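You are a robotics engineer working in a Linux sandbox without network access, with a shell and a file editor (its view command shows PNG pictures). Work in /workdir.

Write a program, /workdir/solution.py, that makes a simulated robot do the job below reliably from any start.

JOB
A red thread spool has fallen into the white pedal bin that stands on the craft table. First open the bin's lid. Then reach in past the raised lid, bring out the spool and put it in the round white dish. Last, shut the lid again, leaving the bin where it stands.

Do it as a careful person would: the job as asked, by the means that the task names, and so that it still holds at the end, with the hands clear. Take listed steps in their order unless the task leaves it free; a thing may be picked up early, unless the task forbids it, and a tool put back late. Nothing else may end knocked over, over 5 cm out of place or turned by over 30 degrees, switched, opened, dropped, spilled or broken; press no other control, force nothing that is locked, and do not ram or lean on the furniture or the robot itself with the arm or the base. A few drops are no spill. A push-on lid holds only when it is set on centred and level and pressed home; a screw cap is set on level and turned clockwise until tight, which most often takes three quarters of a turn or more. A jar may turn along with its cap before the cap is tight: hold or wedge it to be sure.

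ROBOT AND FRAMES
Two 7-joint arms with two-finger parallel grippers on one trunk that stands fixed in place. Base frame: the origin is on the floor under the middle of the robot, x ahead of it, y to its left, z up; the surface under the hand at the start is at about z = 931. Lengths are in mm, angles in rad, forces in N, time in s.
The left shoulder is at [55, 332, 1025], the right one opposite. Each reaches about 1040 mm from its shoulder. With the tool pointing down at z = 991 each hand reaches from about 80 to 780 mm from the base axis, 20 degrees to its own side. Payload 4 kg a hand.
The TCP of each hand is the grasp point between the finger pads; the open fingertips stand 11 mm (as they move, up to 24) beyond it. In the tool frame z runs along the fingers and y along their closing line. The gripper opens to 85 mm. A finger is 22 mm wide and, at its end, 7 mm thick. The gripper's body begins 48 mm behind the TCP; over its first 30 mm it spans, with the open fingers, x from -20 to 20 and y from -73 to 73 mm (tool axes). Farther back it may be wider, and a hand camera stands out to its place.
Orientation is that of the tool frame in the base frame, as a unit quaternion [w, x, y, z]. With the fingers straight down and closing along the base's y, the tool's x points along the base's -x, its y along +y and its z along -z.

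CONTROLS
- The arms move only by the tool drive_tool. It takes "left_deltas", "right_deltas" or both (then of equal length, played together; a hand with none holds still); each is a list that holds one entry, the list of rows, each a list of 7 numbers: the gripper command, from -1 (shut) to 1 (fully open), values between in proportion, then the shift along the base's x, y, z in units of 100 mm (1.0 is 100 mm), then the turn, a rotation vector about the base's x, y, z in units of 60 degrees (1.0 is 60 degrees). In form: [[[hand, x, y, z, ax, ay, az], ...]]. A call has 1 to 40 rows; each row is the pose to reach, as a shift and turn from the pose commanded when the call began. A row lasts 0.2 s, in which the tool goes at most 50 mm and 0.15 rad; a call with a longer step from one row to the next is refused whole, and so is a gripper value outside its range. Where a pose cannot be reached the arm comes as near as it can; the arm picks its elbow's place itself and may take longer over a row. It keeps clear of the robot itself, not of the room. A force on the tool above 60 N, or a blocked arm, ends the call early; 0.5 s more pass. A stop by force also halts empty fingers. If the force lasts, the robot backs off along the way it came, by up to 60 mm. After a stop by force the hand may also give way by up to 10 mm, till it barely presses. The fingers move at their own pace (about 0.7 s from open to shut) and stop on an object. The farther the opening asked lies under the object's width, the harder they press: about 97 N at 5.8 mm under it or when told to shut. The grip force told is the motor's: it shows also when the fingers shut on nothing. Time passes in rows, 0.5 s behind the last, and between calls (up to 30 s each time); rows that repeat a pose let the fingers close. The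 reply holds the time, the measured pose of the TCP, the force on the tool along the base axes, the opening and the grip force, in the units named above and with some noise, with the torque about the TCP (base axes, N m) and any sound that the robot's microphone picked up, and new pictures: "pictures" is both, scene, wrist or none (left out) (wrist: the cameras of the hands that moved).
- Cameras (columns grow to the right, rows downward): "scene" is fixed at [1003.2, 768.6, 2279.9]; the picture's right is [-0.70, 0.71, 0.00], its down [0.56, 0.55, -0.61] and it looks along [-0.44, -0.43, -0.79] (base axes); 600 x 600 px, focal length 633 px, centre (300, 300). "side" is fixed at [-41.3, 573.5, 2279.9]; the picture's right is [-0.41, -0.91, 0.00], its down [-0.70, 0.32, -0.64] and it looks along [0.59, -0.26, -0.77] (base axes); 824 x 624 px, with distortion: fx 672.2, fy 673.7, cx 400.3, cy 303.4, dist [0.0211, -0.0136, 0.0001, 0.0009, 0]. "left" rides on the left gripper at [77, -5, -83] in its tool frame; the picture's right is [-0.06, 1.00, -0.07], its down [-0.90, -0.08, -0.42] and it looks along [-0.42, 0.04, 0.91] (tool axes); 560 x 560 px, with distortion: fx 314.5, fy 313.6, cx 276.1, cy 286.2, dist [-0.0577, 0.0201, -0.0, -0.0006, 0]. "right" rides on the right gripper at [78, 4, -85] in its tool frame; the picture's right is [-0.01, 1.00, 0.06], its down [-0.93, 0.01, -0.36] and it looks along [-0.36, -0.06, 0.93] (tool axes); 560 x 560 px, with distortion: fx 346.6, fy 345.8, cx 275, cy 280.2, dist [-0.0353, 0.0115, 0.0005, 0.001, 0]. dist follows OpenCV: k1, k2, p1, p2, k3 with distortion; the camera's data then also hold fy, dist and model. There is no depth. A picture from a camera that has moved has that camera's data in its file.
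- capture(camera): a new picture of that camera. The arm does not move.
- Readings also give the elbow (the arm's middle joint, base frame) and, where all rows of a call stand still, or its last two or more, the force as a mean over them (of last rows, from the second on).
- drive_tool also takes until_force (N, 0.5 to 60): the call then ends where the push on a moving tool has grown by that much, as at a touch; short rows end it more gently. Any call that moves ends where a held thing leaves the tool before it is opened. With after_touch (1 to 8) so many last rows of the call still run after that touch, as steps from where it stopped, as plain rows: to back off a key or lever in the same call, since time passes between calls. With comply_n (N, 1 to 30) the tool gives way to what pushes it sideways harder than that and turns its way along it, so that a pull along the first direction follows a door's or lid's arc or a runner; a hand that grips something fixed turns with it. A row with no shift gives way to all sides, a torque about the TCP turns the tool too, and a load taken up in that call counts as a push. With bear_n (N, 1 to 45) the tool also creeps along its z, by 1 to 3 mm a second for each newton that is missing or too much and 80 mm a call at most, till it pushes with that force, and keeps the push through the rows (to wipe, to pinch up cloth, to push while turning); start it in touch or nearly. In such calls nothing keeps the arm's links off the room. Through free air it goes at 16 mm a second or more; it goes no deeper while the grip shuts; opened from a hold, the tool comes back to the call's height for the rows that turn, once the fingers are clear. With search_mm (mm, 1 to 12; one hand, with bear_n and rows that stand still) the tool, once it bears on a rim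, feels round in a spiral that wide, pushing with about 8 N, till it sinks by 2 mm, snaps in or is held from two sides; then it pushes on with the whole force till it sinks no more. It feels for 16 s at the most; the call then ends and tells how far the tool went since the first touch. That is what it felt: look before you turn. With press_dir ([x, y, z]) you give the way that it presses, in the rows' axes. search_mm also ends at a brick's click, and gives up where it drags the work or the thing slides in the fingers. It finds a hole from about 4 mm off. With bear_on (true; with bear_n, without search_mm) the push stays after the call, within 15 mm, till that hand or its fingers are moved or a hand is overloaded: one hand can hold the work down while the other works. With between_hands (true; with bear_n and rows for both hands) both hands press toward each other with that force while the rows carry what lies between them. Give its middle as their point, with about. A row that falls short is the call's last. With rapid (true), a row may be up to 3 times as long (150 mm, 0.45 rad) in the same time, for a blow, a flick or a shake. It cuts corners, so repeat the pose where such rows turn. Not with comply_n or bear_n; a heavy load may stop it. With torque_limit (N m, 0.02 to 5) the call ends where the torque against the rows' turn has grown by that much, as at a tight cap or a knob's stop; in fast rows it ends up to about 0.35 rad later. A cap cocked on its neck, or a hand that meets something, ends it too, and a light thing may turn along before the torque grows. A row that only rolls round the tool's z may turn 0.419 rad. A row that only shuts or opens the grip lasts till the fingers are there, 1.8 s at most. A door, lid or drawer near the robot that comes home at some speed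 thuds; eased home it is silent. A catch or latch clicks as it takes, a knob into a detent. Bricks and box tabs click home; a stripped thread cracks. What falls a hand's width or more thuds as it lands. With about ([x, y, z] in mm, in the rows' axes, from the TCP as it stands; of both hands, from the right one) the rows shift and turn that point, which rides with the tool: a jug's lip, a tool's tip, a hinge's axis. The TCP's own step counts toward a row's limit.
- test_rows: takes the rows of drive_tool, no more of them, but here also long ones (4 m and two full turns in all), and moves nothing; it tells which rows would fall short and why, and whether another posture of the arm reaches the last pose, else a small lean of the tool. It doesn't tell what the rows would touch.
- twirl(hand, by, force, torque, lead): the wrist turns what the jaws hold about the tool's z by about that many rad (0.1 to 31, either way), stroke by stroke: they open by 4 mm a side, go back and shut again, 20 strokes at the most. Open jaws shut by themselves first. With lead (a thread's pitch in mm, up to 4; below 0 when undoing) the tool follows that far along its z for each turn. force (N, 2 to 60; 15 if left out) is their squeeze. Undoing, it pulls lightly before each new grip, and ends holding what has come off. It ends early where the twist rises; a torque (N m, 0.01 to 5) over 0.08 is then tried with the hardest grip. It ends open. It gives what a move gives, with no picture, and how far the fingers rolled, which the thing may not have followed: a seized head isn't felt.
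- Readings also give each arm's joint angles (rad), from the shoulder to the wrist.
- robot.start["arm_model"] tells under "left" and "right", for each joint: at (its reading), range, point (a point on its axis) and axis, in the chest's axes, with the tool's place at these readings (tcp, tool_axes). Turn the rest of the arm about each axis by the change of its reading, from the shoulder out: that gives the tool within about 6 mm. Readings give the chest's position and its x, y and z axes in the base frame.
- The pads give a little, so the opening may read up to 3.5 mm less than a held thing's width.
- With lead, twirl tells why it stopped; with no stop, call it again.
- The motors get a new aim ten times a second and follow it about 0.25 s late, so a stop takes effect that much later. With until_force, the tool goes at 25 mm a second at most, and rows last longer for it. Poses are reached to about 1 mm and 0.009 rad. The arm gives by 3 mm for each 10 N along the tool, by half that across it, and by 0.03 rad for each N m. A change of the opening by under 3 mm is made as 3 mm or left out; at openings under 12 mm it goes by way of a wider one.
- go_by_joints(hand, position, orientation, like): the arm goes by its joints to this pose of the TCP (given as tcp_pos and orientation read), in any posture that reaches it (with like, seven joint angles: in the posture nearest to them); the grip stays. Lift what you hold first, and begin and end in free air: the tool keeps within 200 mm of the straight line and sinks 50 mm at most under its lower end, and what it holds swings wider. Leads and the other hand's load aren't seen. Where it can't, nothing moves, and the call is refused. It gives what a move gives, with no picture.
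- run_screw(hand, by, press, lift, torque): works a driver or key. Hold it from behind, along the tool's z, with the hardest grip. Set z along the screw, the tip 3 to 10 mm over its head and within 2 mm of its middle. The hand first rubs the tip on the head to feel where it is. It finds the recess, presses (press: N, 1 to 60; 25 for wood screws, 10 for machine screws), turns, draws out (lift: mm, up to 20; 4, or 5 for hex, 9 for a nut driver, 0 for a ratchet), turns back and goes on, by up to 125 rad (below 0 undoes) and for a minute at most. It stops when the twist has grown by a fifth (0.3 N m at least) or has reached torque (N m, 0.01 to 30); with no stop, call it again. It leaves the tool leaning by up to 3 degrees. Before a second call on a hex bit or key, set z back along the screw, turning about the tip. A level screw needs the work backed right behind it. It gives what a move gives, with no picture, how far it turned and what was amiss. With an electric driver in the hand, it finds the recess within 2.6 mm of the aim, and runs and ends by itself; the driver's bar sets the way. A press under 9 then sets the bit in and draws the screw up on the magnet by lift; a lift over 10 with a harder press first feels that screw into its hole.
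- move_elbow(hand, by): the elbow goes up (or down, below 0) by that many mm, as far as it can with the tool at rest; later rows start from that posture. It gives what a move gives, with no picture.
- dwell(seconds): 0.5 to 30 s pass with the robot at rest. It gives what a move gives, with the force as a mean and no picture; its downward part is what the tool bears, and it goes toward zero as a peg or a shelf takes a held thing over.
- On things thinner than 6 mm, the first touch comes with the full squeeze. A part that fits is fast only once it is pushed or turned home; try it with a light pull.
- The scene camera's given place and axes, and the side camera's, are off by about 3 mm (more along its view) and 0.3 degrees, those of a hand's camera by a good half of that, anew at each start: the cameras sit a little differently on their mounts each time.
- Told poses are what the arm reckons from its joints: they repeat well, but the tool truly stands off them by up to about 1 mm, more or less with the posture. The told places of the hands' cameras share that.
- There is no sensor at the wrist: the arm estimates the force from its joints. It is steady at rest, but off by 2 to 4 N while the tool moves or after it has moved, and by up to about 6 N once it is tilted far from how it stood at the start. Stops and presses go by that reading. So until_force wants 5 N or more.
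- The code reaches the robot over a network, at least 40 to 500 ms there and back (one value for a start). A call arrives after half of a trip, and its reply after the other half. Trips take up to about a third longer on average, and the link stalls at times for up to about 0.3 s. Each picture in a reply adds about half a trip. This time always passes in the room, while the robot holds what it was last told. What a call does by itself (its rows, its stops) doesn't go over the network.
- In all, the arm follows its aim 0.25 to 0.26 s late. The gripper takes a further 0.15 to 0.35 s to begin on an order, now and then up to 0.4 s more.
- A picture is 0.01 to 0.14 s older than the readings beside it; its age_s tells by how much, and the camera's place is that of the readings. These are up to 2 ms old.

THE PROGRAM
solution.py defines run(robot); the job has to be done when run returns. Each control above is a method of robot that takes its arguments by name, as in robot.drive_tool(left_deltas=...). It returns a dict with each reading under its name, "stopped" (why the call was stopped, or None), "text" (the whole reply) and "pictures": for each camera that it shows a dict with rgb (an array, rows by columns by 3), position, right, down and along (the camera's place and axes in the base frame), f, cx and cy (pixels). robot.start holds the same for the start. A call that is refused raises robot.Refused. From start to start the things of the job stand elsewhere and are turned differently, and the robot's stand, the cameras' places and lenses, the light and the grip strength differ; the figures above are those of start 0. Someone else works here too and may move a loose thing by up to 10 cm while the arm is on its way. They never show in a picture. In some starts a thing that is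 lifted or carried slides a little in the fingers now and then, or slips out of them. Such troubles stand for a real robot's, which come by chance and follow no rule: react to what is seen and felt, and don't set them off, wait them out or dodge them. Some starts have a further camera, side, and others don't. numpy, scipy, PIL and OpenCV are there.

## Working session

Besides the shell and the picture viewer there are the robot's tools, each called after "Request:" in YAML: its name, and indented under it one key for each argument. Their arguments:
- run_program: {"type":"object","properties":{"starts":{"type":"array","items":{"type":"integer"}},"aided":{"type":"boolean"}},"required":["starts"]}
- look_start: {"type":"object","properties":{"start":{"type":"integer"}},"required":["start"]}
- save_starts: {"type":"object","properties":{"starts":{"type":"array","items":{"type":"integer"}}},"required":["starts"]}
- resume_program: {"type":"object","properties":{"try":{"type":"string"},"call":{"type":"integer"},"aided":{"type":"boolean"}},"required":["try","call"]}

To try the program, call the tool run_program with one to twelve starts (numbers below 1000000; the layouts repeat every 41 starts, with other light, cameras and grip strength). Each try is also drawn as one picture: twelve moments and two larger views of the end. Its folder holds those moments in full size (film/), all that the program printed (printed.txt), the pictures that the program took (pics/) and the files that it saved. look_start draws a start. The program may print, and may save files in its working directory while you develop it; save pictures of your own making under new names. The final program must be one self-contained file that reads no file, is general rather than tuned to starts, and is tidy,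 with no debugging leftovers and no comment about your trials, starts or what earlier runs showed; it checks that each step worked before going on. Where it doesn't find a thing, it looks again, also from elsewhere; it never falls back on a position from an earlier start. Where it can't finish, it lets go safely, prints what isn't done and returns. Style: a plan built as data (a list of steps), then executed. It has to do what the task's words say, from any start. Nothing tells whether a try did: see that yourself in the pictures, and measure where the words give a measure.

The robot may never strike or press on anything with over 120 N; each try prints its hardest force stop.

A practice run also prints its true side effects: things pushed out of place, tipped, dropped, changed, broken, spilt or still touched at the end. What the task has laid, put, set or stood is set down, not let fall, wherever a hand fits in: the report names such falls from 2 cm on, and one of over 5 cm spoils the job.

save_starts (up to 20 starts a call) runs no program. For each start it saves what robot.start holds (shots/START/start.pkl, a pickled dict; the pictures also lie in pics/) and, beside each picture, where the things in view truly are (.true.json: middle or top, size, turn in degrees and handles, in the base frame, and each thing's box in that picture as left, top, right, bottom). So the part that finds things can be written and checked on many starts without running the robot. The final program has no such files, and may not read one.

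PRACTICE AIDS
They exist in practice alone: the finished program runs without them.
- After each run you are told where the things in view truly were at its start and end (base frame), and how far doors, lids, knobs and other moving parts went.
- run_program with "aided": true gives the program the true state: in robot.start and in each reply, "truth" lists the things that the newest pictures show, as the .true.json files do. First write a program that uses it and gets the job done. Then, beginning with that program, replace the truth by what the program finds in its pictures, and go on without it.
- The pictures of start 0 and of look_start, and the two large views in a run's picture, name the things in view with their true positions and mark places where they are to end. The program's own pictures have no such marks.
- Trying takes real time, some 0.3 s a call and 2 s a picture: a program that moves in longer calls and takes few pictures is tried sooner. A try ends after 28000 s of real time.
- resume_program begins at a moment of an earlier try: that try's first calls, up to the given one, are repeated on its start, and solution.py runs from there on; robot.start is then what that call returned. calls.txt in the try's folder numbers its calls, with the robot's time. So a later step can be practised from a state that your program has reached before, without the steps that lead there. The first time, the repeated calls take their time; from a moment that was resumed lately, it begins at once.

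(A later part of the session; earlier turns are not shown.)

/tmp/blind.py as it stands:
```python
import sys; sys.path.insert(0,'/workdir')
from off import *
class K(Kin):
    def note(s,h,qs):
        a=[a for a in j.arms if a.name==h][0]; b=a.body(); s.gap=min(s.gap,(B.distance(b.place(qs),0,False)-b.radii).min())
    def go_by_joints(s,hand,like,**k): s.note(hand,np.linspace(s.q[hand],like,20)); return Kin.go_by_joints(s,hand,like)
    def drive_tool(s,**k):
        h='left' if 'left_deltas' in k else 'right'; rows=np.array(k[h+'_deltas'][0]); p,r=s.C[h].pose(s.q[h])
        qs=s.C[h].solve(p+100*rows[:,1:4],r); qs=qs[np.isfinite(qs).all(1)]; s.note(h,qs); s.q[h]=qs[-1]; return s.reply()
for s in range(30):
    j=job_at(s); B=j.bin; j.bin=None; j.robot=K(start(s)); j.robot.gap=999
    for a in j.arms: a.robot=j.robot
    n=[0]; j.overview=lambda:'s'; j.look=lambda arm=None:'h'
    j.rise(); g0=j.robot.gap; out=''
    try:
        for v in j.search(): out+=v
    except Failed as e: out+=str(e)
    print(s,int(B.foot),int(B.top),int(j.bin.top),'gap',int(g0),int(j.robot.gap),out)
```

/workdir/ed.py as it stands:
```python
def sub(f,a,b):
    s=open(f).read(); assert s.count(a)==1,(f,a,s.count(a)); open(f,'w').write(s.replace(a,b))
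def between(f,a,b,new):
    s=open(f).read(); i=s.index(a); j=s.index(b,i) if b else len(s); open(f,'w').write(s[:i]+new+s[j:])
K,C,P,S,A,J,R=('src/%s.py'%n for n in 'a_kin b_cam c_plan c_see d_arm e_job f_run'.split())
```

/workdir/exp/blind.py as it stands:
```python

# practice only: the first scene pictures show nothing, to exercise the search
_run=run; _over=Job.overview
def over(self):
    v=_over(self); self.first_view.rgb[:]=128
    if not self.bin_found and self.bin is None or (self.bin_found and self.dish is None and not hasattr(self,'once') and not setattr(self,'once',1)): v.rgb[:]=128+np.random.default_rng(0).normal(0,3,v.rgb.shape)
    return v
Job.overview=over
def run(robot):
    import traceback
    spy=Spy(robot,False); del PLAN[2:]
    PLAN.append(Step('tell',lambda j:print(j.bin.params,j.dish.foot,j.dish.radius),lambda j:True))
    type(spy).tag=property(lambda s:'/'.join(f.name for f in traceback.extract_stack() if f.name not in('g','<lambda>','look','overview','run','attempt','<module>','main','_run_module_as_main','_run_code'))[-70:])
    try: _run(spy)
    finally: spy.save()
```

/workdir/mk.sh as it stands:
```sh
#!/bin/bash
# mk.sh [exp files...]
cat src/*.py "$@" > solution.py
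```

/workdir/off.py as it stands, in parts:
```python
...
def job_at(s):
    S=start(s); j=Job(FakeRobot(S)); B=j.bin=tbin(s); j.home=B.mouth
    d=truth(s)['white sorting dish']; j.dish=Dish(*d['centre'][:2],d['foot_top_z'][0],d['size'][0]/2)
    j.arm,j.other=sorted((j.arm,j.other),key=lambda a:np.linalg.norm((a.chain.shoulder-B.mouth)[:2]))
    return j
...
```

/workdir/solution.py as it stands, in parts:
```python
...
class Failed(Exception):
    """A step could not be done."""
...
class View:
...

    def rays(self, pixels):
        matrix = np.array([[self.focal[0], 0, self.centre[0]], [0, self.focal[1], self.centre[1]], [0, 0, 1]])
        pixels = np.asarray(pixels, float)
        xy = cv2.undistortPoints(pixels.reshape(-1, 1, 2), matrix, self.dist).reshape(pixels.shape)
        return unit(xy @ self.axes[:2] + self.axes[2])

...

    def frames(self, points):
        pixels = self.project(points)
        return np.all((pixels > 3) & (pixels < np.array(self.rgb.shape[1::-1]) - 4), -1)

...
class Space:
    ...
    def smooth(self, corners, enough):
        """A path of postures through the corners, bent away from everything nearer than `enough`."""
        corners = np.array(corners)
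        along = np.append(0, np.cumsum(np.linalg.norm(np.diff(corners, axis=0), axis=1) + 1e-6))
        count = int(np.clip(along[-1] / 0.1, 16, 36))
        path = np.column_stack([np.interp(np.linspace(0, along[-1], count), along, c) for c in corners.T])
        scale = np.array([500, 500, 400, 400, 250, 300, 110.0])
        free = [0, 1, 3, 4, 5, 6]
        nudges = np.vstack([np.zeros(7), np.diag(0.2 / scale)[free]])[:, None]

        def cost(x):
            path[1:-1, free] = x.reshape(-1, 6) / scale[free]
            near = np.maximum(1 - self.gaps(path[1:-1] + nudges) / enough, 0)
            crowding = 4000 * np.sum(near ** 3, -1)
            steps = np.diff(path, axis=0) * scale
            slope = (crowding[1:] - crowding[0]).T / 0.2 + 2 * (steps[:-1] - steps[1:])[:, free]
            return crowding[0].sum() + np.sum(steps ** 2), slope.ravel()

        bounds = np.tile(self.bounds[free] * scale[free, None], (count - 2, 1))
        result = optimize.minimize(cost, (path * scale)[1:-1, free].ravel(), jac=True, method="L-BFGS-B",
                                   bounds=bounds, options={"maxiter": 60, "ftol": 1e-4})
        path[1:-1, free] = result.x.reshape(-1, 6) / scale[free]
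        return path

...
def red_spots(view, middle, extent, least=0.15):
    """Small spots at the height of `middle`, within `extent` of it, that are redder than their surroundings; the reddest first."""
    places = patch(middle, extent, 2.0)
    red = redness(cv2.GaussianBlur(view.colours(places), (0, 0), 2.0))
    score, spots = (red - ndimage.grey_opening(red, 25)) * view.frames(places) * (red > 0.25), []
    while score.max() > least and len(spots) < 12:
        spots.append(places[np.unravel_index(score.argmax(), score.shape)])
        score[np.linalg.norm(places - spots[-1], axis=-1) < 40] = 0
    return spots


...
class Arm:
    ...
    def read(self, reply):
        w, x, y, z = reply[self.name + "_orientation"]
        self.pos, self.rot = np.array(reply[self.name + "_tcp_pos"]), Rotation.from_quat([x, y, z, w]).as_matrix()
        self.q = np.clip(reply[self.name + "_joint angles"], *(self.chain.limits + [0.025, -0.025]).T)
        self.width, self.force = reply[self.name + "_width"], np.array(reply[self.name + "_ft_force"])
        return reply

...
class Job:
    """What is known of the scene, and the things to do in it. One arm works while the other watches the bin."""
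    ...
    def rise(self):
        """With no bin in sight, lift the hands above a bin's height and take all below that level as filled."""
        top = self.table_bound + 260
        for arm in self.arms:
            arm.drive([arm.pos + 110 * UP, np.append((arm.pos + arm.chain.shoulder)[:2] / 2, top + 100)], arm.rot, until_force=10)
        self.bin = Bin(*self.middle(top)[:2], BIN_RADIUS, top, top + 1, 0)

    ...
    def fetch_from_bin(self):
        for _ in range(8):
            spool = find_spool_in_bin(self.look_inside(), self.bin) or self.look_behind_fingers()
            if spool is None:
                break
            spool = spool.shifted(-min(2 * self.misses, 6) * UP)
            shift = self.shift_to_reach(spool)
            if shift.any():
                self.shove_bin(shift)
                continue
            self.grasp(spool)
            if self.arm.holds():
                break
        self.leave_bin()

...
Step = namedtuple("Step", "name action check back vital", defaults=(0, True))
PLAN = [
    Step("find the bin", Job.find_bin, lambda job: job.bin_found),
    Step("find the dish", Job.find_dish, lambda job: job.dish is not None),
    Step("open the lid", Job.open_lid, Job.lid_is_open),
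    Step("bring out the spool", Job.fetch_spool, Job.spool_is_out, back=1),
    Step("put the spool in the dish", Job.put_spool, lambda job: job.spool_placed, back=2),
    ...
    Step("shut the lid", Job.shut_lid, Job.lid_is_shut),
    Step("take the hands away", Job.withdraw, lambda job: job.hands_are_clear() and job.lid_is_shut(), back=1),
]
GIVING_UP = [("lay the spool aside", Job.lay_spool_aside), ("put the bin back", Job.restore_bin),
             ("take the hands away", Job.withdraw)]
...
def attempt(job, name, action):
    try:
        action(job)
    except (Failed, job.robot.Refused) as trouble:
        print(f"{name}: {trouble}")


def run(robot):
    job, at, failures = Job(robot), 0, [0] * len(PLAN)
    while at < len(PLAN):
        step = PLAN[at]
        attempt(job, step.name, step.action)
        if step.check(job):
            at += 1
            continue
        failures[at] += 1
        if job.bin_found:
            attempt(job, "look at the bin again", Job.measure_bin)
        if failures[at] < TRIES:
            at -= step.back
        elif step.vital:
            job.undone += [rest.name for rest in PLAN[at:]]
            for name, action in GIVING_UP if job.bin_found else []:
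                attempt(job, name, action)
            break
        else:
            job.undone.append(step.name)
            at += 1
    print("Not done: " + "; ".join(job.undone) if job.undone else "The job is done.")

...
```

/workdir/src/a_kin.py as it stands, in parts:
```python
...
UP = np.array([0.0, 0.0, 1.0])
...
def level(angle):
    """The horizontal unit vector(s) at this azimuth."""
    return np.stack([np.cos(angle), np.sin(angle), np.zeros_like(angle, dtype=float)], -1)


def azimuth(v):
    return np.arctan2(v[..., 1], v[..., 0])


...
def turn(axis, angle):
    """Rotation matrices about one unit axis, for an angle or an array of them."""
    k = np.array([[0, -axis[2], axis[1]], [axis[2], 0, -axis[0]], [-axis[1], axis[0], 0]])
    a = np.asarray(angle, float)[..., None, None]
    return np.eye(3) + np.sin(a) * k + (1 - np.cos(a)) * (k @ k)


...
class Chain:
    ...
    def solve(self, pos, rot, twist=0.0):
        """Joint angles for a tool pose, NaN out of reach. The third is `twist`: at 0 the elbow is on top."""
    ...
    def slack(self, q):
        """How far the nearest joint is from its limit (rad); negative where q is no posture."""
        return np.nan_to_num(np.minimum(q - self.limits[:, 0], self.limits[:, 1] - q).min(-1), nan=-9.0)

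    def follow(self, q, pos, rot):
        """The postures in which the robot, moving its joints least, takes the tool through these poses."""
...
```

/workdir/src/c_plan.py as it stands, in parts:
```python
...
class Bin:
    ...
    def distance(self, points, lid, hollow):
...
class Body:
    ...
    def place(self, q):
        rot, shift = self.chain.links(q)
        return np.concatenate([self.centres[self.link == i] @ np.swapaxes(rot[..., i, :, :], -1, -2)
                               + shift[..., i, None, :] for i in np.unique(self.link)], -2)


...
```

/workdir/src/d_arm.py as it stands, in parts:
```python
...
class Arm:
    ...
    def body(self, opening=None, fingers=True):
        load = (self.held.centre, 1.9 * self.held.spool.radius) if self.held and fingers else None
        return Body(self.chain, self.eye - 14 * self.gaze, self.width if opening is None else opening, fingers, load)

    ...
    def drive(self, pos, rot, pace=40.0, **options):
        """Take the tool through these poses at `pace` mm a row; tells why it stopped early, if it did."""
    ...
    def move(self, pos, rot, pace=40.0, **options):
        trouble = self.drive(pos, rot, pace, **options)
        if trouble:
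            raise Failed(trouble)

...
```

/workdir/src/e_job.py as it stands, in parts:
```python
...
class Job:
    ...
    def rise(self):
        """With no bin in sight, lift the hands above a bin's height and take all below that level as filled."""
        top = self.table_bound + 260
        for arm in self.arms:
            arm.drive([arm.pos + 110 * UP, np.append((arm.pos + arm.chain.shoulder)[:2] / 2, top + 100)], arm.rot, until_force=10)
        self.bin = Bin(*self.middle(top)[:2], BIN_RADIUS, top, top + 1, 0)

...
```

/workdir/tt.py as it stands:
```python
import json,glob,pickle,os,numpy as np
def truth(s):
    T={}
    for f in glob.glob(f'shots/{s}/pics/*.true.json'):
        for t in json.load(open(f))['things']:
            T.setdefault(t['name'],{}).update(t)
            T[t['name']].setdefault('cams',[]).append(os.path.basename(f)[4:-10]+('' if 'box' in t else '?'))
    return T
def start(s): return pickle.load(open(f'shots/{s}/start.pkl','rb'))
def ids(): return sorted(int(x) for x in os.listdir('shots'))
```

```bash
cd /workdir && sed -E 's/ w [0-9.]+//' runs/036_start180/log.txt | cut -c1-190 | head -16; cat > gap.py <<'E'
# least model gap between arms and the true shut bin over the first calls of a try (joint lines)
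import sys,re
from off import *
for r in sorted(glob.glob('runs/'+sys.argv[1])):
    s=int(r.split('start')[1])%41; j=job_at(s); B=j.bin; q={a.name[0]:a.q for a in j.arms}; out=[]
    for l in open(r+'/log.txt'):
        if 'open_lid' in l: break
        g=re.match(r'(\d+) \S+ ([lr]) .* q \[(.*?)\]',l)
        if g:
            n=np.array(g[3].split(),float); b=j.arms[g[2]=='r'].body(); out.append((int((B.distance(b.place(np.linspace(q[g[2]],n,30)),0,False)-b.radii).min()),g[1]+g[2])); q[g[2]]=n
    print(r,out if len(sys.argv)>2 else min(out))
E
python3 gap.py 036_start180 v; python3 gap.py '0[23][389]*'; python3 -c "
from off import *
S=start(16); print(S['left_tcp_pos'],S['left_joint angles'])"
```

```text
1 capture scene find_bin/search/over
2 drive l 9 t 9.2 [ 157.  606. 1282.] F [-1.6, 0.4, 0.6] q [-1.07  0.03  0.18  1.06 -0.    2.06 -1.9 ]  
3 drive r 9 t 17.1 [ 330. -335. 1280.] F [-1.1, 0.5, 1.9] q [ 1.09 -0.09  0.97  1.14  0.09  2.05  3.06]  
4 go_by l  t 18.6 [ 172.  622. 1320.] F [-1.5, -2.2, -0.9] q [-1.06 -0.02  0.18  1.   -0.03  1.97 -1.89]  
5 go_by l  t 25.4 [ 414.  194. 1469.] F [-1.3, 1.1, 0.4] q [-0.17 -0.2   0.    1.08 -0.68  1.51  0.15]  
6 capture scene find_bin/search/over
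7 go_by r  t 32.8 [ 361.   -5. 1402.] F [2.0, 0.3, 2.2] q [ 0.22 -0.02  0.17  1.77 -1.62  1.54  1.76]  
8 capture right find_bin/survey
9 go_by l  t 38.3 [ 283.  464. 1272.] F [-0.6, -3.5, 3.3] q [-1.45 -0.29  0.06  1.68 -0.81  1.83  1.06]  
10 go_by l  t 41.0 [ 230.  560. 1270.] F [-0.2, -2.7, 2.1] q [-1.96 -0.27  0.07  1.87 -1.02  1.79  1.62]  
11 go_by l  t 42.4 [ 216.  582. 1277.] F [-0.9, -2.5, 0.1] q [-2.05 -0.26  0.07  1.91 -1.09  1.77  1.74]  
12 capture left find_bin/survey/look_at
13 go_by l  t 49.4 [ 200.  456. 1233.] F [-1.9, -1.5, -0.9] q [-0.5  -0.3   0.04  1.5   0.12  1.88  0.32]  
14 go_by l  t 53.0 [ 303.  462. 1396.] F [-2.1, -2.5, -1.5] q [ 0.38 -0.29 -0.02  1.24  0.84  1.89 -0.58]  
15 capture left find_bin/survey/look_at
16 go_by r  t 56.5 [ 372.  -13. 1353.] F [2.5, 0.3, 3.0] q [ 0.2   0.02  0.18  1.9  -1.63  1.55  1.91]  
runs/036_start180 [(17, '2l'), (743, '3r'), (60, '4l'), (-13, '5l'), (491, '7r'), (-1, '9l'), (13, '10l'), (24, '11l'), (11, '13l'), (33, '14l'), (496, '16r'), (78, '19l'), (126, '21l')]
runs/023_start0 (-7, '16l')
runs/023_start1 (-7, '16l')
runs/023_start13 (-7, '16l')
runs/023_start14 (-21, '16r')
runs/023_start18 (-7, '16r')
runs/023_start2 (-6, '15l')
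runs/023_start22 (-9, '15r')
runs/023_start24 (-6, '14l')
runs/023_start26 (-21, '15l')
runs/023_start3 (-6, '16r')
runs/023_start5 (-20, '15l')
runs/023_start9 (-24, '15r')
runs/028_start42 (17, '16l')
runs/028_start43 (20, '15l')
runs/028_start44 (39, '15r')
runs/028_start46 (26, '14l')
runs/028_start47 (21, '15l')
runs/028_start48 (21, '14l')
runs/028_start49 (25, '12l')
runs/028_start50 (24, '14r')
runs/028_start52 (11, '14l')
runs/028_start53 (24, '15l')
runs/028_start54 (25, '14l')
runs/028_start55 (22, '14r')
runs/029_start56 (24, '15l')
runs/029_start57 (13, '14l')
runs/029_start58 (20, '17l')
runs/029_start60 (6, '15l')
runs/029_start61 (16, '14l')
runs/029_start62 (22, '11l')
runs/029_start64 (18, '5l')
runs/029_start65 (18, '14l')
runs/029_start66 (24, '15l')
runs/029_start68 (25, '15l')
runs/029_start69 (25, '15l')
runs/029_start70 (21, '14l')
runs/033_start164 (11, '18l')
runs/033_start168 (17, '16l')
runs/033_start177 (25, '12l')
runs/033_start183 (13, '14l')
runs/033_start185 (24, '12l')
runs/033_start186 (26, '16r')
runs/033_start188 (19, '14l')
runs/033_start190 (14, '15l')
[174.2, 656.1, 1130.0] [-1.103, 0.068, 0.148, 1.518, -0.01, 1.552, -1.892]
```

```bash
cd /workdir && python3 - <<'E'
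from ed import *
sub(J,'''            arm.drive([arm.pos + 110 * UP, np.append((arm.pos + arm.chain.shoulder)[:2] / 2, top + 100)], arm.rot, until_force=10)
''','''            outward = turn(level(azimuth(arm.pos - arm.chain.shoulder) - np.pi / 2), 0.9)
            arm.move([arm.pos + 60 * UP, np.append(arm.pos[:2], top + 190)], [arm.rot, outward @ arm.rot], until_force=15)
''')
sub(J,"top = self.table_bound + 260","top = self.table_bound + 280")
sub('/tmp/blind.py','qs=s.C[h].solve(p+100*rows[:,1:4],r); qs=qs[np.isfinite(qs).all(1)];','qs=s.C[h].follow(s.q[h],p+100*rows[:,1:4],Rotation.from_rotvec(rows[:,4:]*np.radians(60)).as_matrix()@r); print(s.C[h].slack(qs).min().round(2),end=" ");')
E
python3 /tmp/blind.py | column -c 200; ./mk.sh exp/common.py exp/blind.py
```

```text
bash: column: command not found
Exception ignored on flushing sys.stdout:
BrokenPipeError: [Errno 32] Broken pipe
```

Request:
run_program:
  starts: [180,177]
  aided: true

```text
start 180: the program ran to its end; ended at 86 s after 21 calls; force stops 0; side effects: none; picture: runs/037_start180/film.png
truly, at the start (base frame, mm): pedal bin lid middle [380.0, 656.0, 1332.0], turned to -0.0 degrees (shut 0.0, open 94.0); white sorting dish middle [832.0, 361.0, 956.0], turned -80.0 degrees; pedal bin middle [380.0, 657.0, 1125.0], turned -23.0 degrees; pedal middle [317.0, 510.0, 980.0], turned to -0.0 degrees (shut 0.0, open 6.0); hello stamp middle [557.0, -241.0, 951.0], turned -88.0 degrees; brown powdered gift tag middle [578.0, -300.0, 938.0], turned -83.0 degrees; grey powdered gift tag middle [587.0, -353.0, 938.0], turned -87.0 degrees; thanks stamp middle [619.0, -225.0, 951.0], turned -81.0 degrees; watercolour card middle [721.0, -314.0, 938.0], turned -85.0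 degrees; heat tool switch middle [695.0, -530.0, 984.0], turned to -12.0 degrees (shut -12.0, open 12.0); black ink pad lid middle [717.0, -205.0, 953.0], turned -96.0 degrees; black ink pad middle [717.0, -205.0, 947.0], turned -96.0 degrees; black fine-liner pen middle [470.0, 905.0, 943.0], turned -106.0 degrees; embossing heat tool middle [715.0, -528.0, 962.0], turned -175.0 degrees
truly, at the end (base frame, mm): pedal bin lid middle [380.0, 656.0, 1332.0], turned to -0.0 degrees (shut 0.0, open 94.0); white sorting dish middle [832.0, 361.0, 956.0], turned -80.0 degrees; egg-shaped blending sponge middle [727.0, 315.0, 960.0]; small square card middle [741.0, 336.0, 939.0], turned -110.0 degrees; brown craft sheet middle [762.0, 429.0, 939.0], turned 95.0 degrees; blue thread bobbin middle [751.0, 210.0, 940.0], turned -123.0 degrees; pink thread bobbin middle [778.0, 207.0, 941.0], turned -70.0 degrees; grey thread bobbin middle [799.0, 221.0, 941.0], turned -117.0 degrees; clear table mat middle [835.0, 418.0, 938.0], turned -85.0 degrees; black word cut-out middle [864.0, 294.0, 940.0], turned -85.0 degrees; white twine middle [775.0, 164.0, 942.0]; white word cut-out middle [854.0, 219.0, 939.0], turned -101.0 degrees; pink flowered swatch middle [895.0, 391.0, 940.0], turned -40.0 degrees; grey checked swatch middle [902.0, 349.0, 940.0], turned -104.0 degrees; lilac flowered swatch middle [893.0, 437.0, 940.0], turned -102.0 degrees; lilac flowered swatch middle [913.0, 306.0, 940.0], turned -68.0 degrees
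truly, parts that move: pedal bin lid turns from 0 (shut) to 94 (open) degrees: -0 at the start, -0 to -0 on the way, -0 at the end; pedal turns from 0 (shut) to 6 (open) degrees: -0 at the start, -0 to -0 on the way, -0 at the end; heat tool switch turns from -12 (shut) to 12 (open) degrees: -12 at the start, -12 to -12 on the way, -12 at the end
[ 380.12  657.19  133.72  939.98 1311.81   -1.97] [830.64 360.99 940.98] 53.953886696825016
The job is done.

start 177: the program ran to its end; ended at 87 s after 25 calls; force stops 0; side effects: none; picture: runs/037_start177/film.png
truly, at the start (base frame, mm): pedal bin lid middle [437.0, 692.0, 1378.0], turned to -0.0 degrees (shut 0.0, open 94.0); white sorting dish middle [752.0, 497.0, 1017.0], turned 123.0 degrees; pedal middle [334.0, 577.0, 1038.0], turned to -0.0 degrees (shut 0.0, open 6.0); pedal bin middle [438.0, 693.0, 1178.0], turned -42.0 degrees; hello stamp middle [637.0, -224.0, 1010.0], turned -88.0 degrees; brown powdered gift tag middle [658.0, -283.0, 997.0], turned -83.0 degrees; grey powdered gift tag middle [669.0, -336.0, 997.0], turned -87.0 degrees; thanks stamp middle [699.0, -207.0, 1010.0], turned -81.0 degrees
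truly, at the end (base frame, mm): pedal bin lid middle [437.0, 692.0, 1378.0], turned to -0.0 degrees (shut 0.0, open 94.0); white sorting dish middle [752.0, 497.0, 1017.0], turned 123.0 degrees; pedal bin middle [438.0, 693.0, 1178.0], turned -42.0 degrees; egg-shaped blending sponge middle [803.0, 337.0, 1019.0]; pedal middle [334.0, 577.0, 1038.0], turned to -0.0 degrees (shut 0.0, open 6.0); small square card middle [817.0, 358.0, 998.0], turned -110.0 degrees; brown craft sheet middle [838.0, 452.0, 998.0], turned -85.0 degrees; blue thread bobbin middle [828.0, 232.0, 999.0], turned -123.0 degrees; clear table mat middle [911.0, 441.0, 997.0], turned -84.0 degrees; pink thread bobbin middle [855.0, 228.0, 1000.0], turned -69.0 degrees; large square card middle [921.0, 567.0, 998.0], turned -86.0 degrees; grey thread bobbin middle [877.0, 243.0, 1000.0], turned -117.0 degrees; black word cut-out middle [941.0, 316.0, 999.0], turned -85.0 degrees; lilac flowered swatch middle [969.0, 460.0, 999.0], turned -101.0 degrees; pink flowered swatch middle [971.0, 415.0, 999.0], turned -40.0 degrees; yellow ink pad middle [885.0, 714.0, 1008.0], turned -84.0 degrees
truly, parts that move: pedal bin lid turns from 0 (shut) to 94 (open) degrees: -0 at the start, -0 to -0 on the way, -0 at the end; pedal turns from 0 (shut) to 6 (open) degrees: -0 at the start, -0 to -0 on the way, -0 at the end; tweezers arm turns from 3 (shut) to 0 (open) degrees: 2.6 at the start, 2.6 to 2.6 on the way, 2.6 at the end
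[ 438.16  693.4   130.19  999.2  1359.97   -2.3 ] [ 751.89  497.24 1000.2 ] 58.213308921534164
The job is done.
```

```bash
cd /workdir && python3 - <<'E'
from ed import *
sub(J,'''        for arm in self.arms:
            outward =''','''        for arm in [arm for arm in self.arms if arm.pos[2] < top]:
            outward =''')
sub(P,'''        corners = np.array(corners)
        along =''','''        corners = np.array(corners)
        if np.isnan(corners).any():
            raise Failed("the place is out of reach")
        along =''')
sub(R,'''            job.undone += [rest.name for rest in PLAN[at:]]
            for name, action in GIVING_UP if job.bin_found else []:
                attempt(job, name, action)
''','''            for name, action in GIVING_UP if job.bin_found else []:
                attempt(job, name, action)
            job.undone += [rest.name for rest in PLAN[at:] if not (job.bin_found and rest.check(job))]
''')
sub(R,'''Step("take the hands away", Job.withdraw''','''Step("leave the shut bin", Job.withdraw''')
sub(R,"except (Failed, job.robot.Refused) as","except (Failed, ValueError, job.robot.Refused) as")
E
./mk.sh && python3 - <<'E'
import ast,re,collections
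s=open('solution.py').read(); t=ast.parse(s)
words=collections.Counter(re.findall(r'[A-Za-z_]\w*',s))
defs=[n.name for n in ast.walk(t) if isinstance(n,(ast.FunctionDef,ast.ClassDef))]
loads={n.id for n in ast.walk(t) if isinstance(n,ast.Name) and isinstance(n.ctx,ast.Load)}|{n.attr for n in ast.walk(t) if isinstance(n,ast.Attribute) and isinstance(n.ctx,ast.Load)}
print('unused defs',[d for d in defs if d not in loads and not d.startswith('__')])
print('unused attrs',{n.attr for n in ast.walk(t) if isinstance(n,ast.Attribute) and isinstance(n.ctx,ast.Store)}-loads)
print('unused globals',{n.id for b in t.body if isinstance(b,ast.Assign) for n in ast.walk(b) if isinstance(n,ast.Name) and isinstance(n.ctx,ast.Store)}-loads)
for f in ast.walk(t):
    if isinstance(f,ast.FunctionDef):
        st={n.id for n in ast.walk(f) if isinstance(n,ast.Name) and isinstance(n.ctx,ast.Store)}|{a.arg for a in f.args.args}; ld={n.id for n in ast.walk(f) if isinstance(n,ast.Name) and isinstance(n.ctx,ast.Load)}
        if st-ld-{'_','self'}: print(f.name,st-ld-{'_','self'})
print(max(map(len,s.split('\n'))),len(s.split('\n')))
E
grep -nE "print\(|open\(|truth|pickle|trial|start [0-9]|practice|TODO|sleep" solution.py; grep -n "#" solution.py | cut -c1-150
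```

```text
unused defs ['run', 'on_level']
unused attrs set()
unused globals set()
floor_outline {'eye'}
outline {'eye'}
131 1677
1325:        if not (self.lid_is_open() if shutting else self.lid_is_shut()):
1339:        if not self.lid_is_open():
1346:    def lid_is_open(self):
1361:        return self.lid_is_open() and self.over_bin() and self.arm.pos[2] < self.bin.top + 50
1652:        print(f"{name}: {trouble}")
1676:    print("Not done: " + "; ".join(job.undone) if job.undone else "The job is done.")
19:# ---------------------------------------------------------------- geometry
135:# ---------------------------------------------------------------- seeing
295:# ---------------------------------------------------------------- the bin, the arm's body, the room
297:LID_OPEN = np.radians(94)     # the hinge's stop
298:LID_PUSHED = np.radians(92)   # how far the finger takes the lid: past its balance, short of the stop
299:LID_LEFT = np.radians(-2.3)   # where on the arc the lower finger is well clear of the shut lid's tab
590:LID_STANDOFF = 50.0   # the fingers come to the lid and leave it along their own length
793:# ---------------------------------------------------------------- finding things
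795:WORKPLACE = (550, 1050)   # how far things are looked for along x and y, from the middle of the arms' reach
796:BIN_RADIUS = 125.0        # of a pedal bin of the usual size
993:# ---------------------------------------------------------------- moving
995:Hold = namedtuple("Hold", "spool centre axis")   # the spool's centre and axis in the tool's axes
1151:# ---------------------------------------------------------------- the job
1153:HOVER = 200.0   # the TCP's height over the bin's floor from which the hand camera sees all of that floor
1154:REACH = 1040.0  # from a shoulder
1155:PLAY = 20.0     # how much wider than the spool the fingers open to go round it
1156:GRAZE = 6.0     # how much of the usual distance from the table the fingertips may use up for a grip
1214:    # ------------------------------------------------------------ looking
1311:    # ------------------------------------------------------------ the lid
1352:    # ------------------------------------------------------------ in the bin
1434:    # ------------------------------------------------------------ the spool
1562:    # ------------------------------------------------------------ the dish
1607:    # ------------------------------------------------------------ ending
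1628:# ---------------------------------------------------------------- the plan
1630:# `back`: how many steps to go back when the check fails. `vital`: whether the later steps depend on this one.
```

```bash
cd /workdir && python3 - <<'E'
from ed import *
between(C,"    def rays(","    def frames(","")
s=open(K).read(); open(K,'w').write('''"""Open the pedal bin, bring the red spool out into the white dish, and shut the bin again.

The bin, the dish and the spool are measured by fitting their outlines to the pictures. One arm works while
the other watches. Where the bin's floor lies too deep for the arm, the bin is drawn a little nearer and put
back before the lid is shut. The plan is at the end of the file.
"""
'''+s)
sub(J,'''            if shift.any():
''','''            if shift.any():
                print(f"The spool is out of reach: drawing the bin {np.linalg.norm(shift):.0f} mm nearer, to be put back.")
''')
sub(S,'''"""Small spots at the height of `middle`, within `extent` of it, that are redder than their surroundings; the reddest first."""''','''"""Small red spots at the height of `middle` and within `extent` of it, the reddest first."""''')
E
./mk.sh && python3 -c "import solution" && cp solution.py final_candidate1.py && awk 'length>125' solution.py | wc -l
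```

```text
7
```

Request:
run_program:
  starts: [30,31,32,33,34,35,36,37,38,39,40]

```text
start 30: the program ran to its end; ended at 181 s after 72 calls; force stops 0; side effects: none; picture: runs/038_start30/film.png
truly, at the start (base frame, mm): pedal bin lid middle [600.0, 372.0, 1240.0], turned to -0.0 degrees (shut 0.0, open 94.0); white sorting dish middle [880.0, 227.0, 917.0], turned -80.0 degrees; pedal middle [531.0, 235.0, 936.0], turned to -0.0 degrees (shut 0.0, open 6.0); pedal bin middle [600.0, 373.0, 1061.0], turned -27.0 degrees; hello stamp middle [661.0, -475.0, 912.0], turned -96.0 degrees; brown powdered gift tag middle [673.0, -532.0, 900.0], turned -91.0 degrees; thanks stamp middle [720.0, -468.0, 912.0], turned -89.0 degrees
truly, at the end (base frame, mm): pedal bin lid middle [600.0, 372.0, 1240.0], turned to -0.0 degrees (shut 0.0, open 94.0); thread spool middle [865.0, 224.0, 918.0], turned -65.0 degrees; white sorting dish middle [880.0, 226.0, 917.0], turned -80.0 degrees; pedal middle [531.0, 235.0, 936.0], turned to -0.0 degrees (shut 0.0, open 6.0); pedal bin middle [600.0, 373.0, 1061.0], turned -27.0 degrees
truly, parts that move: pedal bin lid turns from 0 (shut) to 94 (open) degrees: -0 at the start, -0 to 94 on the way, -0 at the end; pedal turns from 0 (shut) to 6 (open) degrees: -0 at the start, -0 to -0 on the way, -0 at the end
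The job is done.

start 31: the program ran to its end; ended at 211 s after 80 calls; force stops 0; side effects: none; picture: runs/038_start31/film.png
truly, at the start (base frame, mm): pedal bin lid middle [404.0, 701.0, 1359.0], turned to -0.0 degrees (shut 0.0, open 94.0); white sorting dish middle [856.0, 388.0, 996.0], turned 42.0 degrees; pedal bin middle [405.0, 702.0, 1159.0], turned -9.0 degrees; pedal middle [378.0, 543.0, 1018.0], turned to -0.0 degrees (shut 0.0, open 6.0); grey powdered gift tag middle [595.0, -312.0, 977.0], turned -89.0 degrees; brown powdered gift tag middle [586.0, -260.0, 977.0], turned -85.0 degrees; hello stamp middle [567.0, -201.0, 990.0], turned -90.0 degrees; thanks stamp middle [628.0, -187.0, 990.0], turned -83.0 degrees; heat tool switch middle [696.0, -488.0, 1023.0], turned to -12.0 degrees (shut -12.0, open 12.0); watercolour card middle [727.0, -277.0, 978.0], turned -87.0 degrees; embossing heat tool middle [716.0, -486.0, 1001.0], turned -177.0 degrees; black ink pad lid middle [725.0, -169.0, 994.0], turned -98.0 degrees; black ink pad middle [725.0, -169.0, 987.0], turned -98.0 degrees
truly, at the end (base frame, mm): pedal bin lid middle [404.0, 702.0, 1359.0], turned to -0.0 degrees (shut 0.0, open 94.0); thread spool middle [840.0, 385.0, 996.0], turned -93.0 degrees; white sorting dish middle [855.0, 387.0, 996.0], turned 43.0 degrees; pedal bin middle [404.0, 703.0, 1159.0], turned -10.0 degrees; pedal middle [377.0, 544.0, 1018.0], turned to -0.0 degrees (shut 0.0, open 6.0)
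truly, parts that move: pedal bin lid turns from 0 (shut) to 94 (open) degrees: -0 at the start, -0 to 94 on the way, -0 at the end; pedal turns from 0 (shut) to 6 (open) degrees: -0 at the start, -0 to -0 on the way, -0 at the end; heat tool switch turns from -12 (shut) to 12 (open) degrees: -12 at the start, -12 to -12 on the way, -12 at the end
The job is done.

start 32: the program ran to its end; ended at 180 s after 71 calls; force stops 0; side effects: none; picture: runs/038_start32/film.png
truly, at the start (base frame, mm): pedal bin lid middle [567.0, 391.0, 1255.0], turned to -0.0 degrees (shut 0.0, open 94.0); white sorting dish middle [814.0, 200.0, 901.0], turned 16.0 degrees; pedal middle [497.0, 260.0, 924.0], turned to 0.0 degrees (shut 0.0, open 6.0); pedal bin middle [568.0, 392.0, 1060.0], turned -28.0 degrees; black fine-liner pen middle [642.0, 570.0, 889.0], turned -102.0 degrees; hello stamp middle [728.0, -434.0, 896.0], turned -88.0 degrees
truly, at the end (base frame, mm): pedal bin lid middle [567.0, 391.0, 1255.0], turned to -0.0 degrees (shut 0.0, open 94.0); thread spool middle [825.0, 201.0, 909.0], turned -85.0 degrees; white sorting dish middle [814.0, 199.0, 901.0], turned 16.0 degrees; pedal bin middle [568.0, 392.0, 1060.0], turned -28.0 degrees
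truly, parts that move: pedal bin lid turns from 0 (shut) to 94 (open) degrees: -0 at the start, -0 to 94 on the way, -0 at the end; pedal turns from 0 (shut) to 6 (open) degrees: 0 at the start, 0 to 0.1 on the way, 0 at the end
The job is done.

start 33: the program ran to its end; ended at 62 s after 33 calls; force stops 0; side effects: none; picture: runs/038_start33/film.png
truly, at the start (base frame, mm): pedal bin lid middle [341.0, 701.0, 1329.0], turned to -0.0 degrees (shut 0.0, open 94.0); white sorting dish middle [780.0, 432.0, 948.0], turned -168.0 degrees; pedal middle [270.0, 560.0, 971.0], turned to -0.0 degrees (shut 0.0, open 6.0); hello stamp middle [550.0, -221.0, 941.0], turned -87.0 degrees; brown powdered gift tag middle [572.0, -280.0, 928.0], turned -82.0 degrees; grey powdered gift tag middle [583.0, -333.0, 928.0], turned -86.0 degrees; pedal bin middle [341.0, 702.0, 1119.0], turned -27.0 degrees; thanks stamp middle [612.0, -203.0, 941.0], turned -80.0 degrees; heat tool switch middle [696.0, -510.0, 975.0], turned to -12.0 degrees (shut -12.0, open 12.0); watercolour card middle [717.0, -291.0, 928.0], turned -84.0 degrees; black ink pad lid middle [711.0, -181.0, 945.0], turned -95.0 degrees; black ink pad middle [711.0, -181.0, 938.0], turned -95.0 degrees; embossing heat tool middle [716.0, -507.0, 953.0], turned -174.0 degrees
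truly, at the end (base frame, mm): pedal bin lid middle [341.0, 701.0, 1329.0], turned to -0.0 degrees (shut 0.0, open 94.0); white sorting dish middle [780.0, 432.0, 948.0], turned -168.0 degrees; pedal bin middle [341.0, 702.0, 1119.0], turned -27.0 degrees; pedal middle [270.0, 560.0, 971.0], turned to -0.0 degrees (shut 0.0, open 6.0)
truly, parts that move: pedal bin lid turns from 0 (shut) to 94 (open) degrees: -0 at the start, -0 to -0 on the way, -0 at the end; pedal turns from 0 (shut) to 6 (open) degrees: -0 at the start, -0 to -0 on the way, -0 at the end; heat tool switch turns from -12 (shut) to 12 (open) degrees: -12 at the start, -12 to -12 on the way, -12 at the end
open the lid: the hand finds no way to go along with the lid
open the lid: the hand finds no way to go along with the lid
open the lid: the hand finds no way to go along with the lid
open the lid: the hand finds no way to go along with the lid
Not done: open the lid; bring out the spool; put the spool in the dish

start 34: the program ran to its end; ended at 70 s after 34 calls; force stops 0; side effects: none; picture: runs/038_start34/film.png
truly, at the start (base frame, mm): pedal bin lid middle [547.0, 17.0, 1091.0], turned to -0.0 degrees (shut 0.0, open 94.0); white sorting dish middle [785.0, -164.0, 802.0], turned -105.0 degrees; pedal middle [454.0, -96.0, 818.0], turned to -0.0 degrees (shut 0.0, open 6.0); oblong card blank middle [621.0, 363.0, 785.0], turned -61.0 degrees
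truly, at the end (base frame, mm): pedal bin lid middle [547.0, 17.0, 1091.0], turned to -0.0 degrees (shut 0.0, open 94.0); white sorting dish middle [785.0, -164.0, 802.0], turned -105.0 degrees; pedal middle [454.0, -96.0, 818.0], turned to -0.0 degrees (shut 0.0, open 6.0); pedal bin middle [547.0, 17.0, 930.0], turned -40.0 degrees
truly, parts that move: pedal bin lid turns from 0 (shut) to 94 (open) degrees: -0 at the start, -0 to -0 on the way, -0 at the end; pedal turns from 0 (shut) to 6 (open) degrees: -0 at the start, -0 to -0 on the way, -0 at the end
open the lid: the hand finds no way to go along with the lid
open the lid: the hand finds no way to go along with the lid
open the lid: the hand finds no way to go along with the lid
open the lid: the hand finds no way to go along with the lid
Not done: open the lid; bring out the spool; put the spool in the dish

start 35: the program ran to its end; ended at 217 s after 74 calls; force stops 0; side effects: none; picture: runs/038_start35/film.png
truly, at the start (base frame, mm): pedal bin lid middle [573.0, 368.0, 1280.0], turned to -0.0 degrees (shut 0.0, open 94.0); white sorting dish middle [952.0, 26.0, 909.0], turned -122.0 degrees; pedal middle [482.0, 273.0, 933.0], turned to -0.0 degrees (shut 0.0, open 6.0); pedal bin middle [574.0, 369.0, 1076.0], turned -44.0 degrees; hello stamp middle [669.0, -473.0, 903.0], turned -93.0 degrees; black fine-liner pen middle [672.0, 544.0, 897.0], turned -128.0 degrees; brown powdered gift tag middle [684.0, -528.0, 892.0], turned -88.0 degrees; thanks stamp middle [726.0, -464.0, 903.0], turned -86.0 degrees; fine-liner cap middle [713.0, 510.0, 897.0], turned -128.0 degrees
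truly, at the end (base frame, mm): pedal bin lid middle [573.0, 368.0, 1280.0], turned to -0.0 degrees (shut 0.0, open 94.0); thread spool middle [941.0, 18.0, 910.0], turned 68.0 degrees; white sorting dish middle [951.0, 27.0, 909.0], turned -122.0 degrees; pedal middle [482.0, 273.0, 933.0], turned to -0.0 degrees (shut 0.0, open 6.0); pedal bin middle [574.0, 369.0, 1076.0], turned -44.0 degrees
truly, parts that move: pedal bin lid turns from 0 (shut) to 94 (open) degrees: -0 at the start, -0 to 94 on the way, -0 at the end; pedal turns from 0 (shut) to 6 (open) degrees: -0 at the start, -0 to -0 on the way, -0 at the end
The job is done.

start 36: the program ran to its end; ended at 318 s after 113 calls; force stops 0; side effects: none; picture: runs/038_start36/film.png
truly, at the start (base frame, mm): pedal bin lid middle [696.0, 204.0, 1334.0], turned to -0.0 degrees (shut 0.0, open 94.0); white sorting dish middle [997.0, -11.0, 965.0], turned -151.0 degrees; pedal bin middle [696.0, 205.0, 1130.0], turned -7.0 degrees; pedal middle [677.0, 42.0, 987.0], turned to -0.0 degrees (shut 0.0, open 6.0)
truly, at the end (base frame, mm): pedal bin lid middle [696.0, 206.0, 1334.0], turned to -0.0 degrees (shut 0.0, open 94.0); thread spool middle [985.0, -9.0, 966.0], turned 106.0 degrees; white sorting dish middle [999.0, -9.0, 965.0], turned -153.0 degrees
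truly, parts that move: pedal bin lid turns from 0 (shut) to 94 (open) degrees: -0 at the start, -0 to 94 on the way, -0 at the end; pedal turns from 0 (shut) to 6 (open) degrees: -0 at the start, -0 to -0 on the way, -0 at the end
The spool is out of reach: drawing the bin 117 mm nearer, to be put back.
The job is done.

start 37: the program ran to its end; ended at 177 s after 72 calls; force stops 0; side effects: none; picture: runs/038_start37/film.png
truly, at the start (base frame, mm): pedal bin lid middle [615.0, 376.0, 1149.0], turned to -0.0 degrees (shut 0.0, open 94.0); white sorting dish middle [863.0, 109.0, 814.0], turned 1.0 degrees; pedal bin middle [615.0, 377.0, 964.0], turned -25.0 degrees; pedal middle [557.0, 251.0, 834.0], turned to -0.0 degrees (shut 0.0, open 6.0)
truly, at the end (base frame, mm): pedal bin lid middle [615.0, 376.0, 1149.0], turned to -0.0 degrees (shut 0.0, open 94.0); thread spool middle [854.0, 116.0, 814.0], turned 72.0 degrees; white sorting dish middle [862.0, 109.0, 814.0], turned 1.0 degrees; pedal middle [557.0, 251.0, 834.0], turned to -0.0 degrees (shut 0.0, open 6.0); pedal bin middle [615.0, 377.0, 964.0], turned -25.0 degrees
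truly, parts that move: pedal bin lid turns from 0 (shut) to 94 (open) degrees: -0 at the start, -0 to 91.2 on the way, -0 at the end; pedal turns from 0 (shut) to 6 (open) degrees: -0 at the start, -0 to -0 on the way, -0 at the end
The job is done.

start 38: the program ran to its end; ended at 273 s after 109 calls; force stops 0; side effects: none; picture: runs/038_start38/film.png
truly, at the start (base frame, mm): pedal bin lid middle [575.0, 501.0, 1335.0], turned to -0.0 degrees (shut 0.0, open 94.0); white sorting dish middle [972.0, 92.0, 969.0], turned 163.0 degrees; hello stamp middle [573.0, -438.0, 960.0], turned -100.0 degrees; brown powdered gift tag middle [582.0, -501.0, 947.0], turned -95.0 degrees; thanks stamp middle [638.0, -434.0, 960.0], turned -93.0 degrees; grey powdered gift tag middle [581.0, -556.0, 947.0], turned -99.0 degrees; black ink pad lid middle [741.0, -433.0, 962.0], turned -108.0 degrees; black ink pad middle [741.0, -433.0, 955.0], turned -108.0 degrees; clear piercing ruler middle [752.0, -235.0, 951.0], turned -171.0 degrees; foam-taped card layer middle [752.0, -224.0, 948.0], turned -100.0 degrees; pedal bin middle [575.0, 503.0, 1131.0], turned -22.0 degrees; watercolour card middle [722.0, -544.0, 947.0], turned -97.0 degrees
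truly, at the end (base frame, mm): pedal bin lid middle [577.0, 500.0, 1335.0], turned to -0.0 degrees (shut 0.0, open 94.0); thread spool middle [971.0, 94.0, 969.0], turned 77.0 degrees; white sorting dish middle [973.0, 92.0, 969.0], turned 163.0 degrees; pedal bin middle [577.0, 501.0, 1131.0], turned -23.0 degrees; pedal middle [511.0, 342.0, 988.0], turned to 0.0 degrees (shut 0.0, open 6.0)
truly, parts that move: pedal bin lid turns from 0 (shut) to 94 (open) degrees: -0 at the start, -0 to 94 on the way, -0 at the end; pedal turns from 0 (shut) to 6 (open) degrees: 0 at the start, 0 to 0.4 on the way, 0 at the end
The spool is out of reach: drawing the bin 20 mm nearer, to be put back.
The job is done.

start 39: the program ran to its end; ended at 234 s after 88 calls; force stops 0; side effects: none; picture: runs/038_start39/film.png
truly, at the start (base frame, mm): pedal bin lid middle [506.0, 580.0, 1347.0], turned to -0.0 degrees (shut 0.0, open 94.0); white sorting dish middle [897.0, 225.0, 986.0], turned -76.0 degrees; hello stamp middle [547.0, -364.0, 980.0], turned -96.0 degrees; brown powdered gift tag middle [559.0, -426.0, 967.0], turned -91.0 degrees; thanks stamp middle [611.0, -357.0, 980.0], turned -89.0 degrees; grey powdered gift tag middle [562.0, -480.0, 967.0], turned -95.0 degrees; pedal middle [418.0, 436.0, 1007.0], turned to -0.0 degrees (shut 0.0, open 6.0); pedal bin middle [507.0, 581.0, 1147.0], turned -31.0 degrees; black ink pad lid middle [713.0, -350.0, 983.0], turned -104.0 degrees; black ink pad middle [713.0, -350.0, 976.0], turned -104.0 degrees; watercolour card middle [701.0, -461.0, 967.0], turned -93.0 degrees; clear piercing ruler middle [713.0, -153.0, 971.0], turned -167.0 degrees; foam-taped card layer middle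 [712.0, -142.0, 968.0], turned -96.0 degrees; heat tool switch middle [645.0, -673.0, 1014.0], turned to -12.0 degrees (shut -12.0, open 12.0)
truly, at the end (base frame, mm): pedal bin lid middle [507.0, 580.0, 1347.0], turned to -0.0 degrees (shut 0.0, open 94.0); thread spool middle [882.0, 226.0, 987.0], turned -98.0 degrees; white sorting dish middle [897.0, 225.0, 986.0], turned -76.0 degrees; pedal bin middle [508.0, 581.0, 1147.0], turned -32.0 degrees; pedal middle [418.0, 437.0, 1007.0], turned to 0.0 degrees (shut 0.0, open 6.0)
truly, parts that move: pedal bin lid turns from 0 (shut) to 94 (open) degrees: -0 at the start, -0 to 94 on the way, -0 at the end; pedal turns from 0 (shut) to 6 (open) degrees: -0 at the start, -0 to -0 on the way, 0 at the end; heat tool switch turns from -12 (shut) to 12 (open) degrees: -12 at the start, -12 to -12 on the way, -12 at the end
The job is done.

start 40: the program ran to its end; ended at 183 s after 68 calls; force stops 0; side effects: none; picture: runs/038_start40/film.png
truly, at the start (base frame, mm): pedal bin lid middle [599.0, 420.0, 1181.0], turned to -0.0 degrees (shut 0.0, open 94.0); white sorting dish middle [915.0, 242.0, 869.0], turned -129.0 degrees; pedal middle [553.0, 296.0, 887.0], turned to -0.0 degrees (shut 0.0, open 6.0); pedal bin middle [599.0, 420.0, 1008.0], turned -20.0 degrees
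truly, at the end (base frame, mm): pedal bin lid middle [599.0, 420.0, 1181.0], turned to -0.0 degrees (shut 0.0, open 94.0); thread spool middle [926.0, 246.0, 876.0], turned -82.0 degrees; white sorting dish middle [915.0, 242.0, 869.0], turned -129.0 degrees; pedal bin middle [599.0, 420.0, 1008.0], turned -20.0 degrees; pedal middle [553.0, 296.0, 887.0], turned to -0.0 degrees (shut 0.0, open 6.0)
truly, parts that move: pedal bin lid turns from 0 (shut) to 94 (open) degrees: -0 at the start, -0 to 92 on the way, -0 at the end; pedal turns from 0 (shut) to 6 (open) degrees: -0 at the start, -0 to -0 on the way, -0 at the end
The job is done.
```

```bash
cd /workdir; cat tt.py
```

```text
import json,glob,pickle,os,numpy as np
def truth(s):
    T={}
    for f in glob.glob(f'shots/{s}/pics/*.true.json'):
        for t in json.load(open(f))['things']:
            T.setdefault(t['name'],{}).update(t)
            T[t['name']].setdefault('cams',[]).append(os.path.basename(f)[4:-10]+('' if 'box' in t else '?'))
    return T
def start(s): return pickle.load(open(f'shots/{s}/start.pkl','rb'))
def ids(): return sorted(int(x) for x in os.listdir('shots'))
```

Request:
save_starts:
  starts: [30,31,32,33,34,35,36,37,38,39,40]

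```text
shots/30: start.pkl, pics/000_scene.true.json, pics/000_right.true.json, pics/000_left.true.json, pics/000_side.true.json
shots/31: start.pkl, pics/000_scene.true.json, pics/000_right.true.json, pics/000_left.true.json, pics/000_side.true.json
shots/32: start.pkl, pics/000_scene.true.json, pics/000_right.true.json, pics/000_left.true.json, pics/000_side.true.json
shots/33: start.pkl, pics/000_scene.true.json, pics/000_right.true.json, pics/000_left.true.json, pics/000_side.true.json
shots/34: start.pkl, pics/000_scene.true.json, pics/000_right.true.json, pics/000_left.true.json, pics/000_side.true.json
shots/35: start.pkl, pics/000_scene.true.json, pics/000_right.true.json, pics/000_left.true.json, pics/000_side.true.json
shots/36: start.pkl, pics/000_scene.true.json, pics/000_right.true.json, pics/000_left.true.json, pics/000_side.true.json
shots/37: start.pkl, pics/000_scene.true.json, pics/000_right.true.json, pics/000_left.true.json, pics/000_side.true.json
shots/38: start.pkl, pics/000_scene.true.json, pics/000_right.true.json, pics/000_left.true.json, pics/000_side.true.json
shots/39: start.pkl, pics/000_scene.true.json, pics/000_right.true.json, pics/000_left.true.json, pics/000_side.true.json
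shots/40: start.pkl, pics/000_scene.true.json, pics/000_right.true.json, pics/000_left.true.json, pics/000_side.true.json
```

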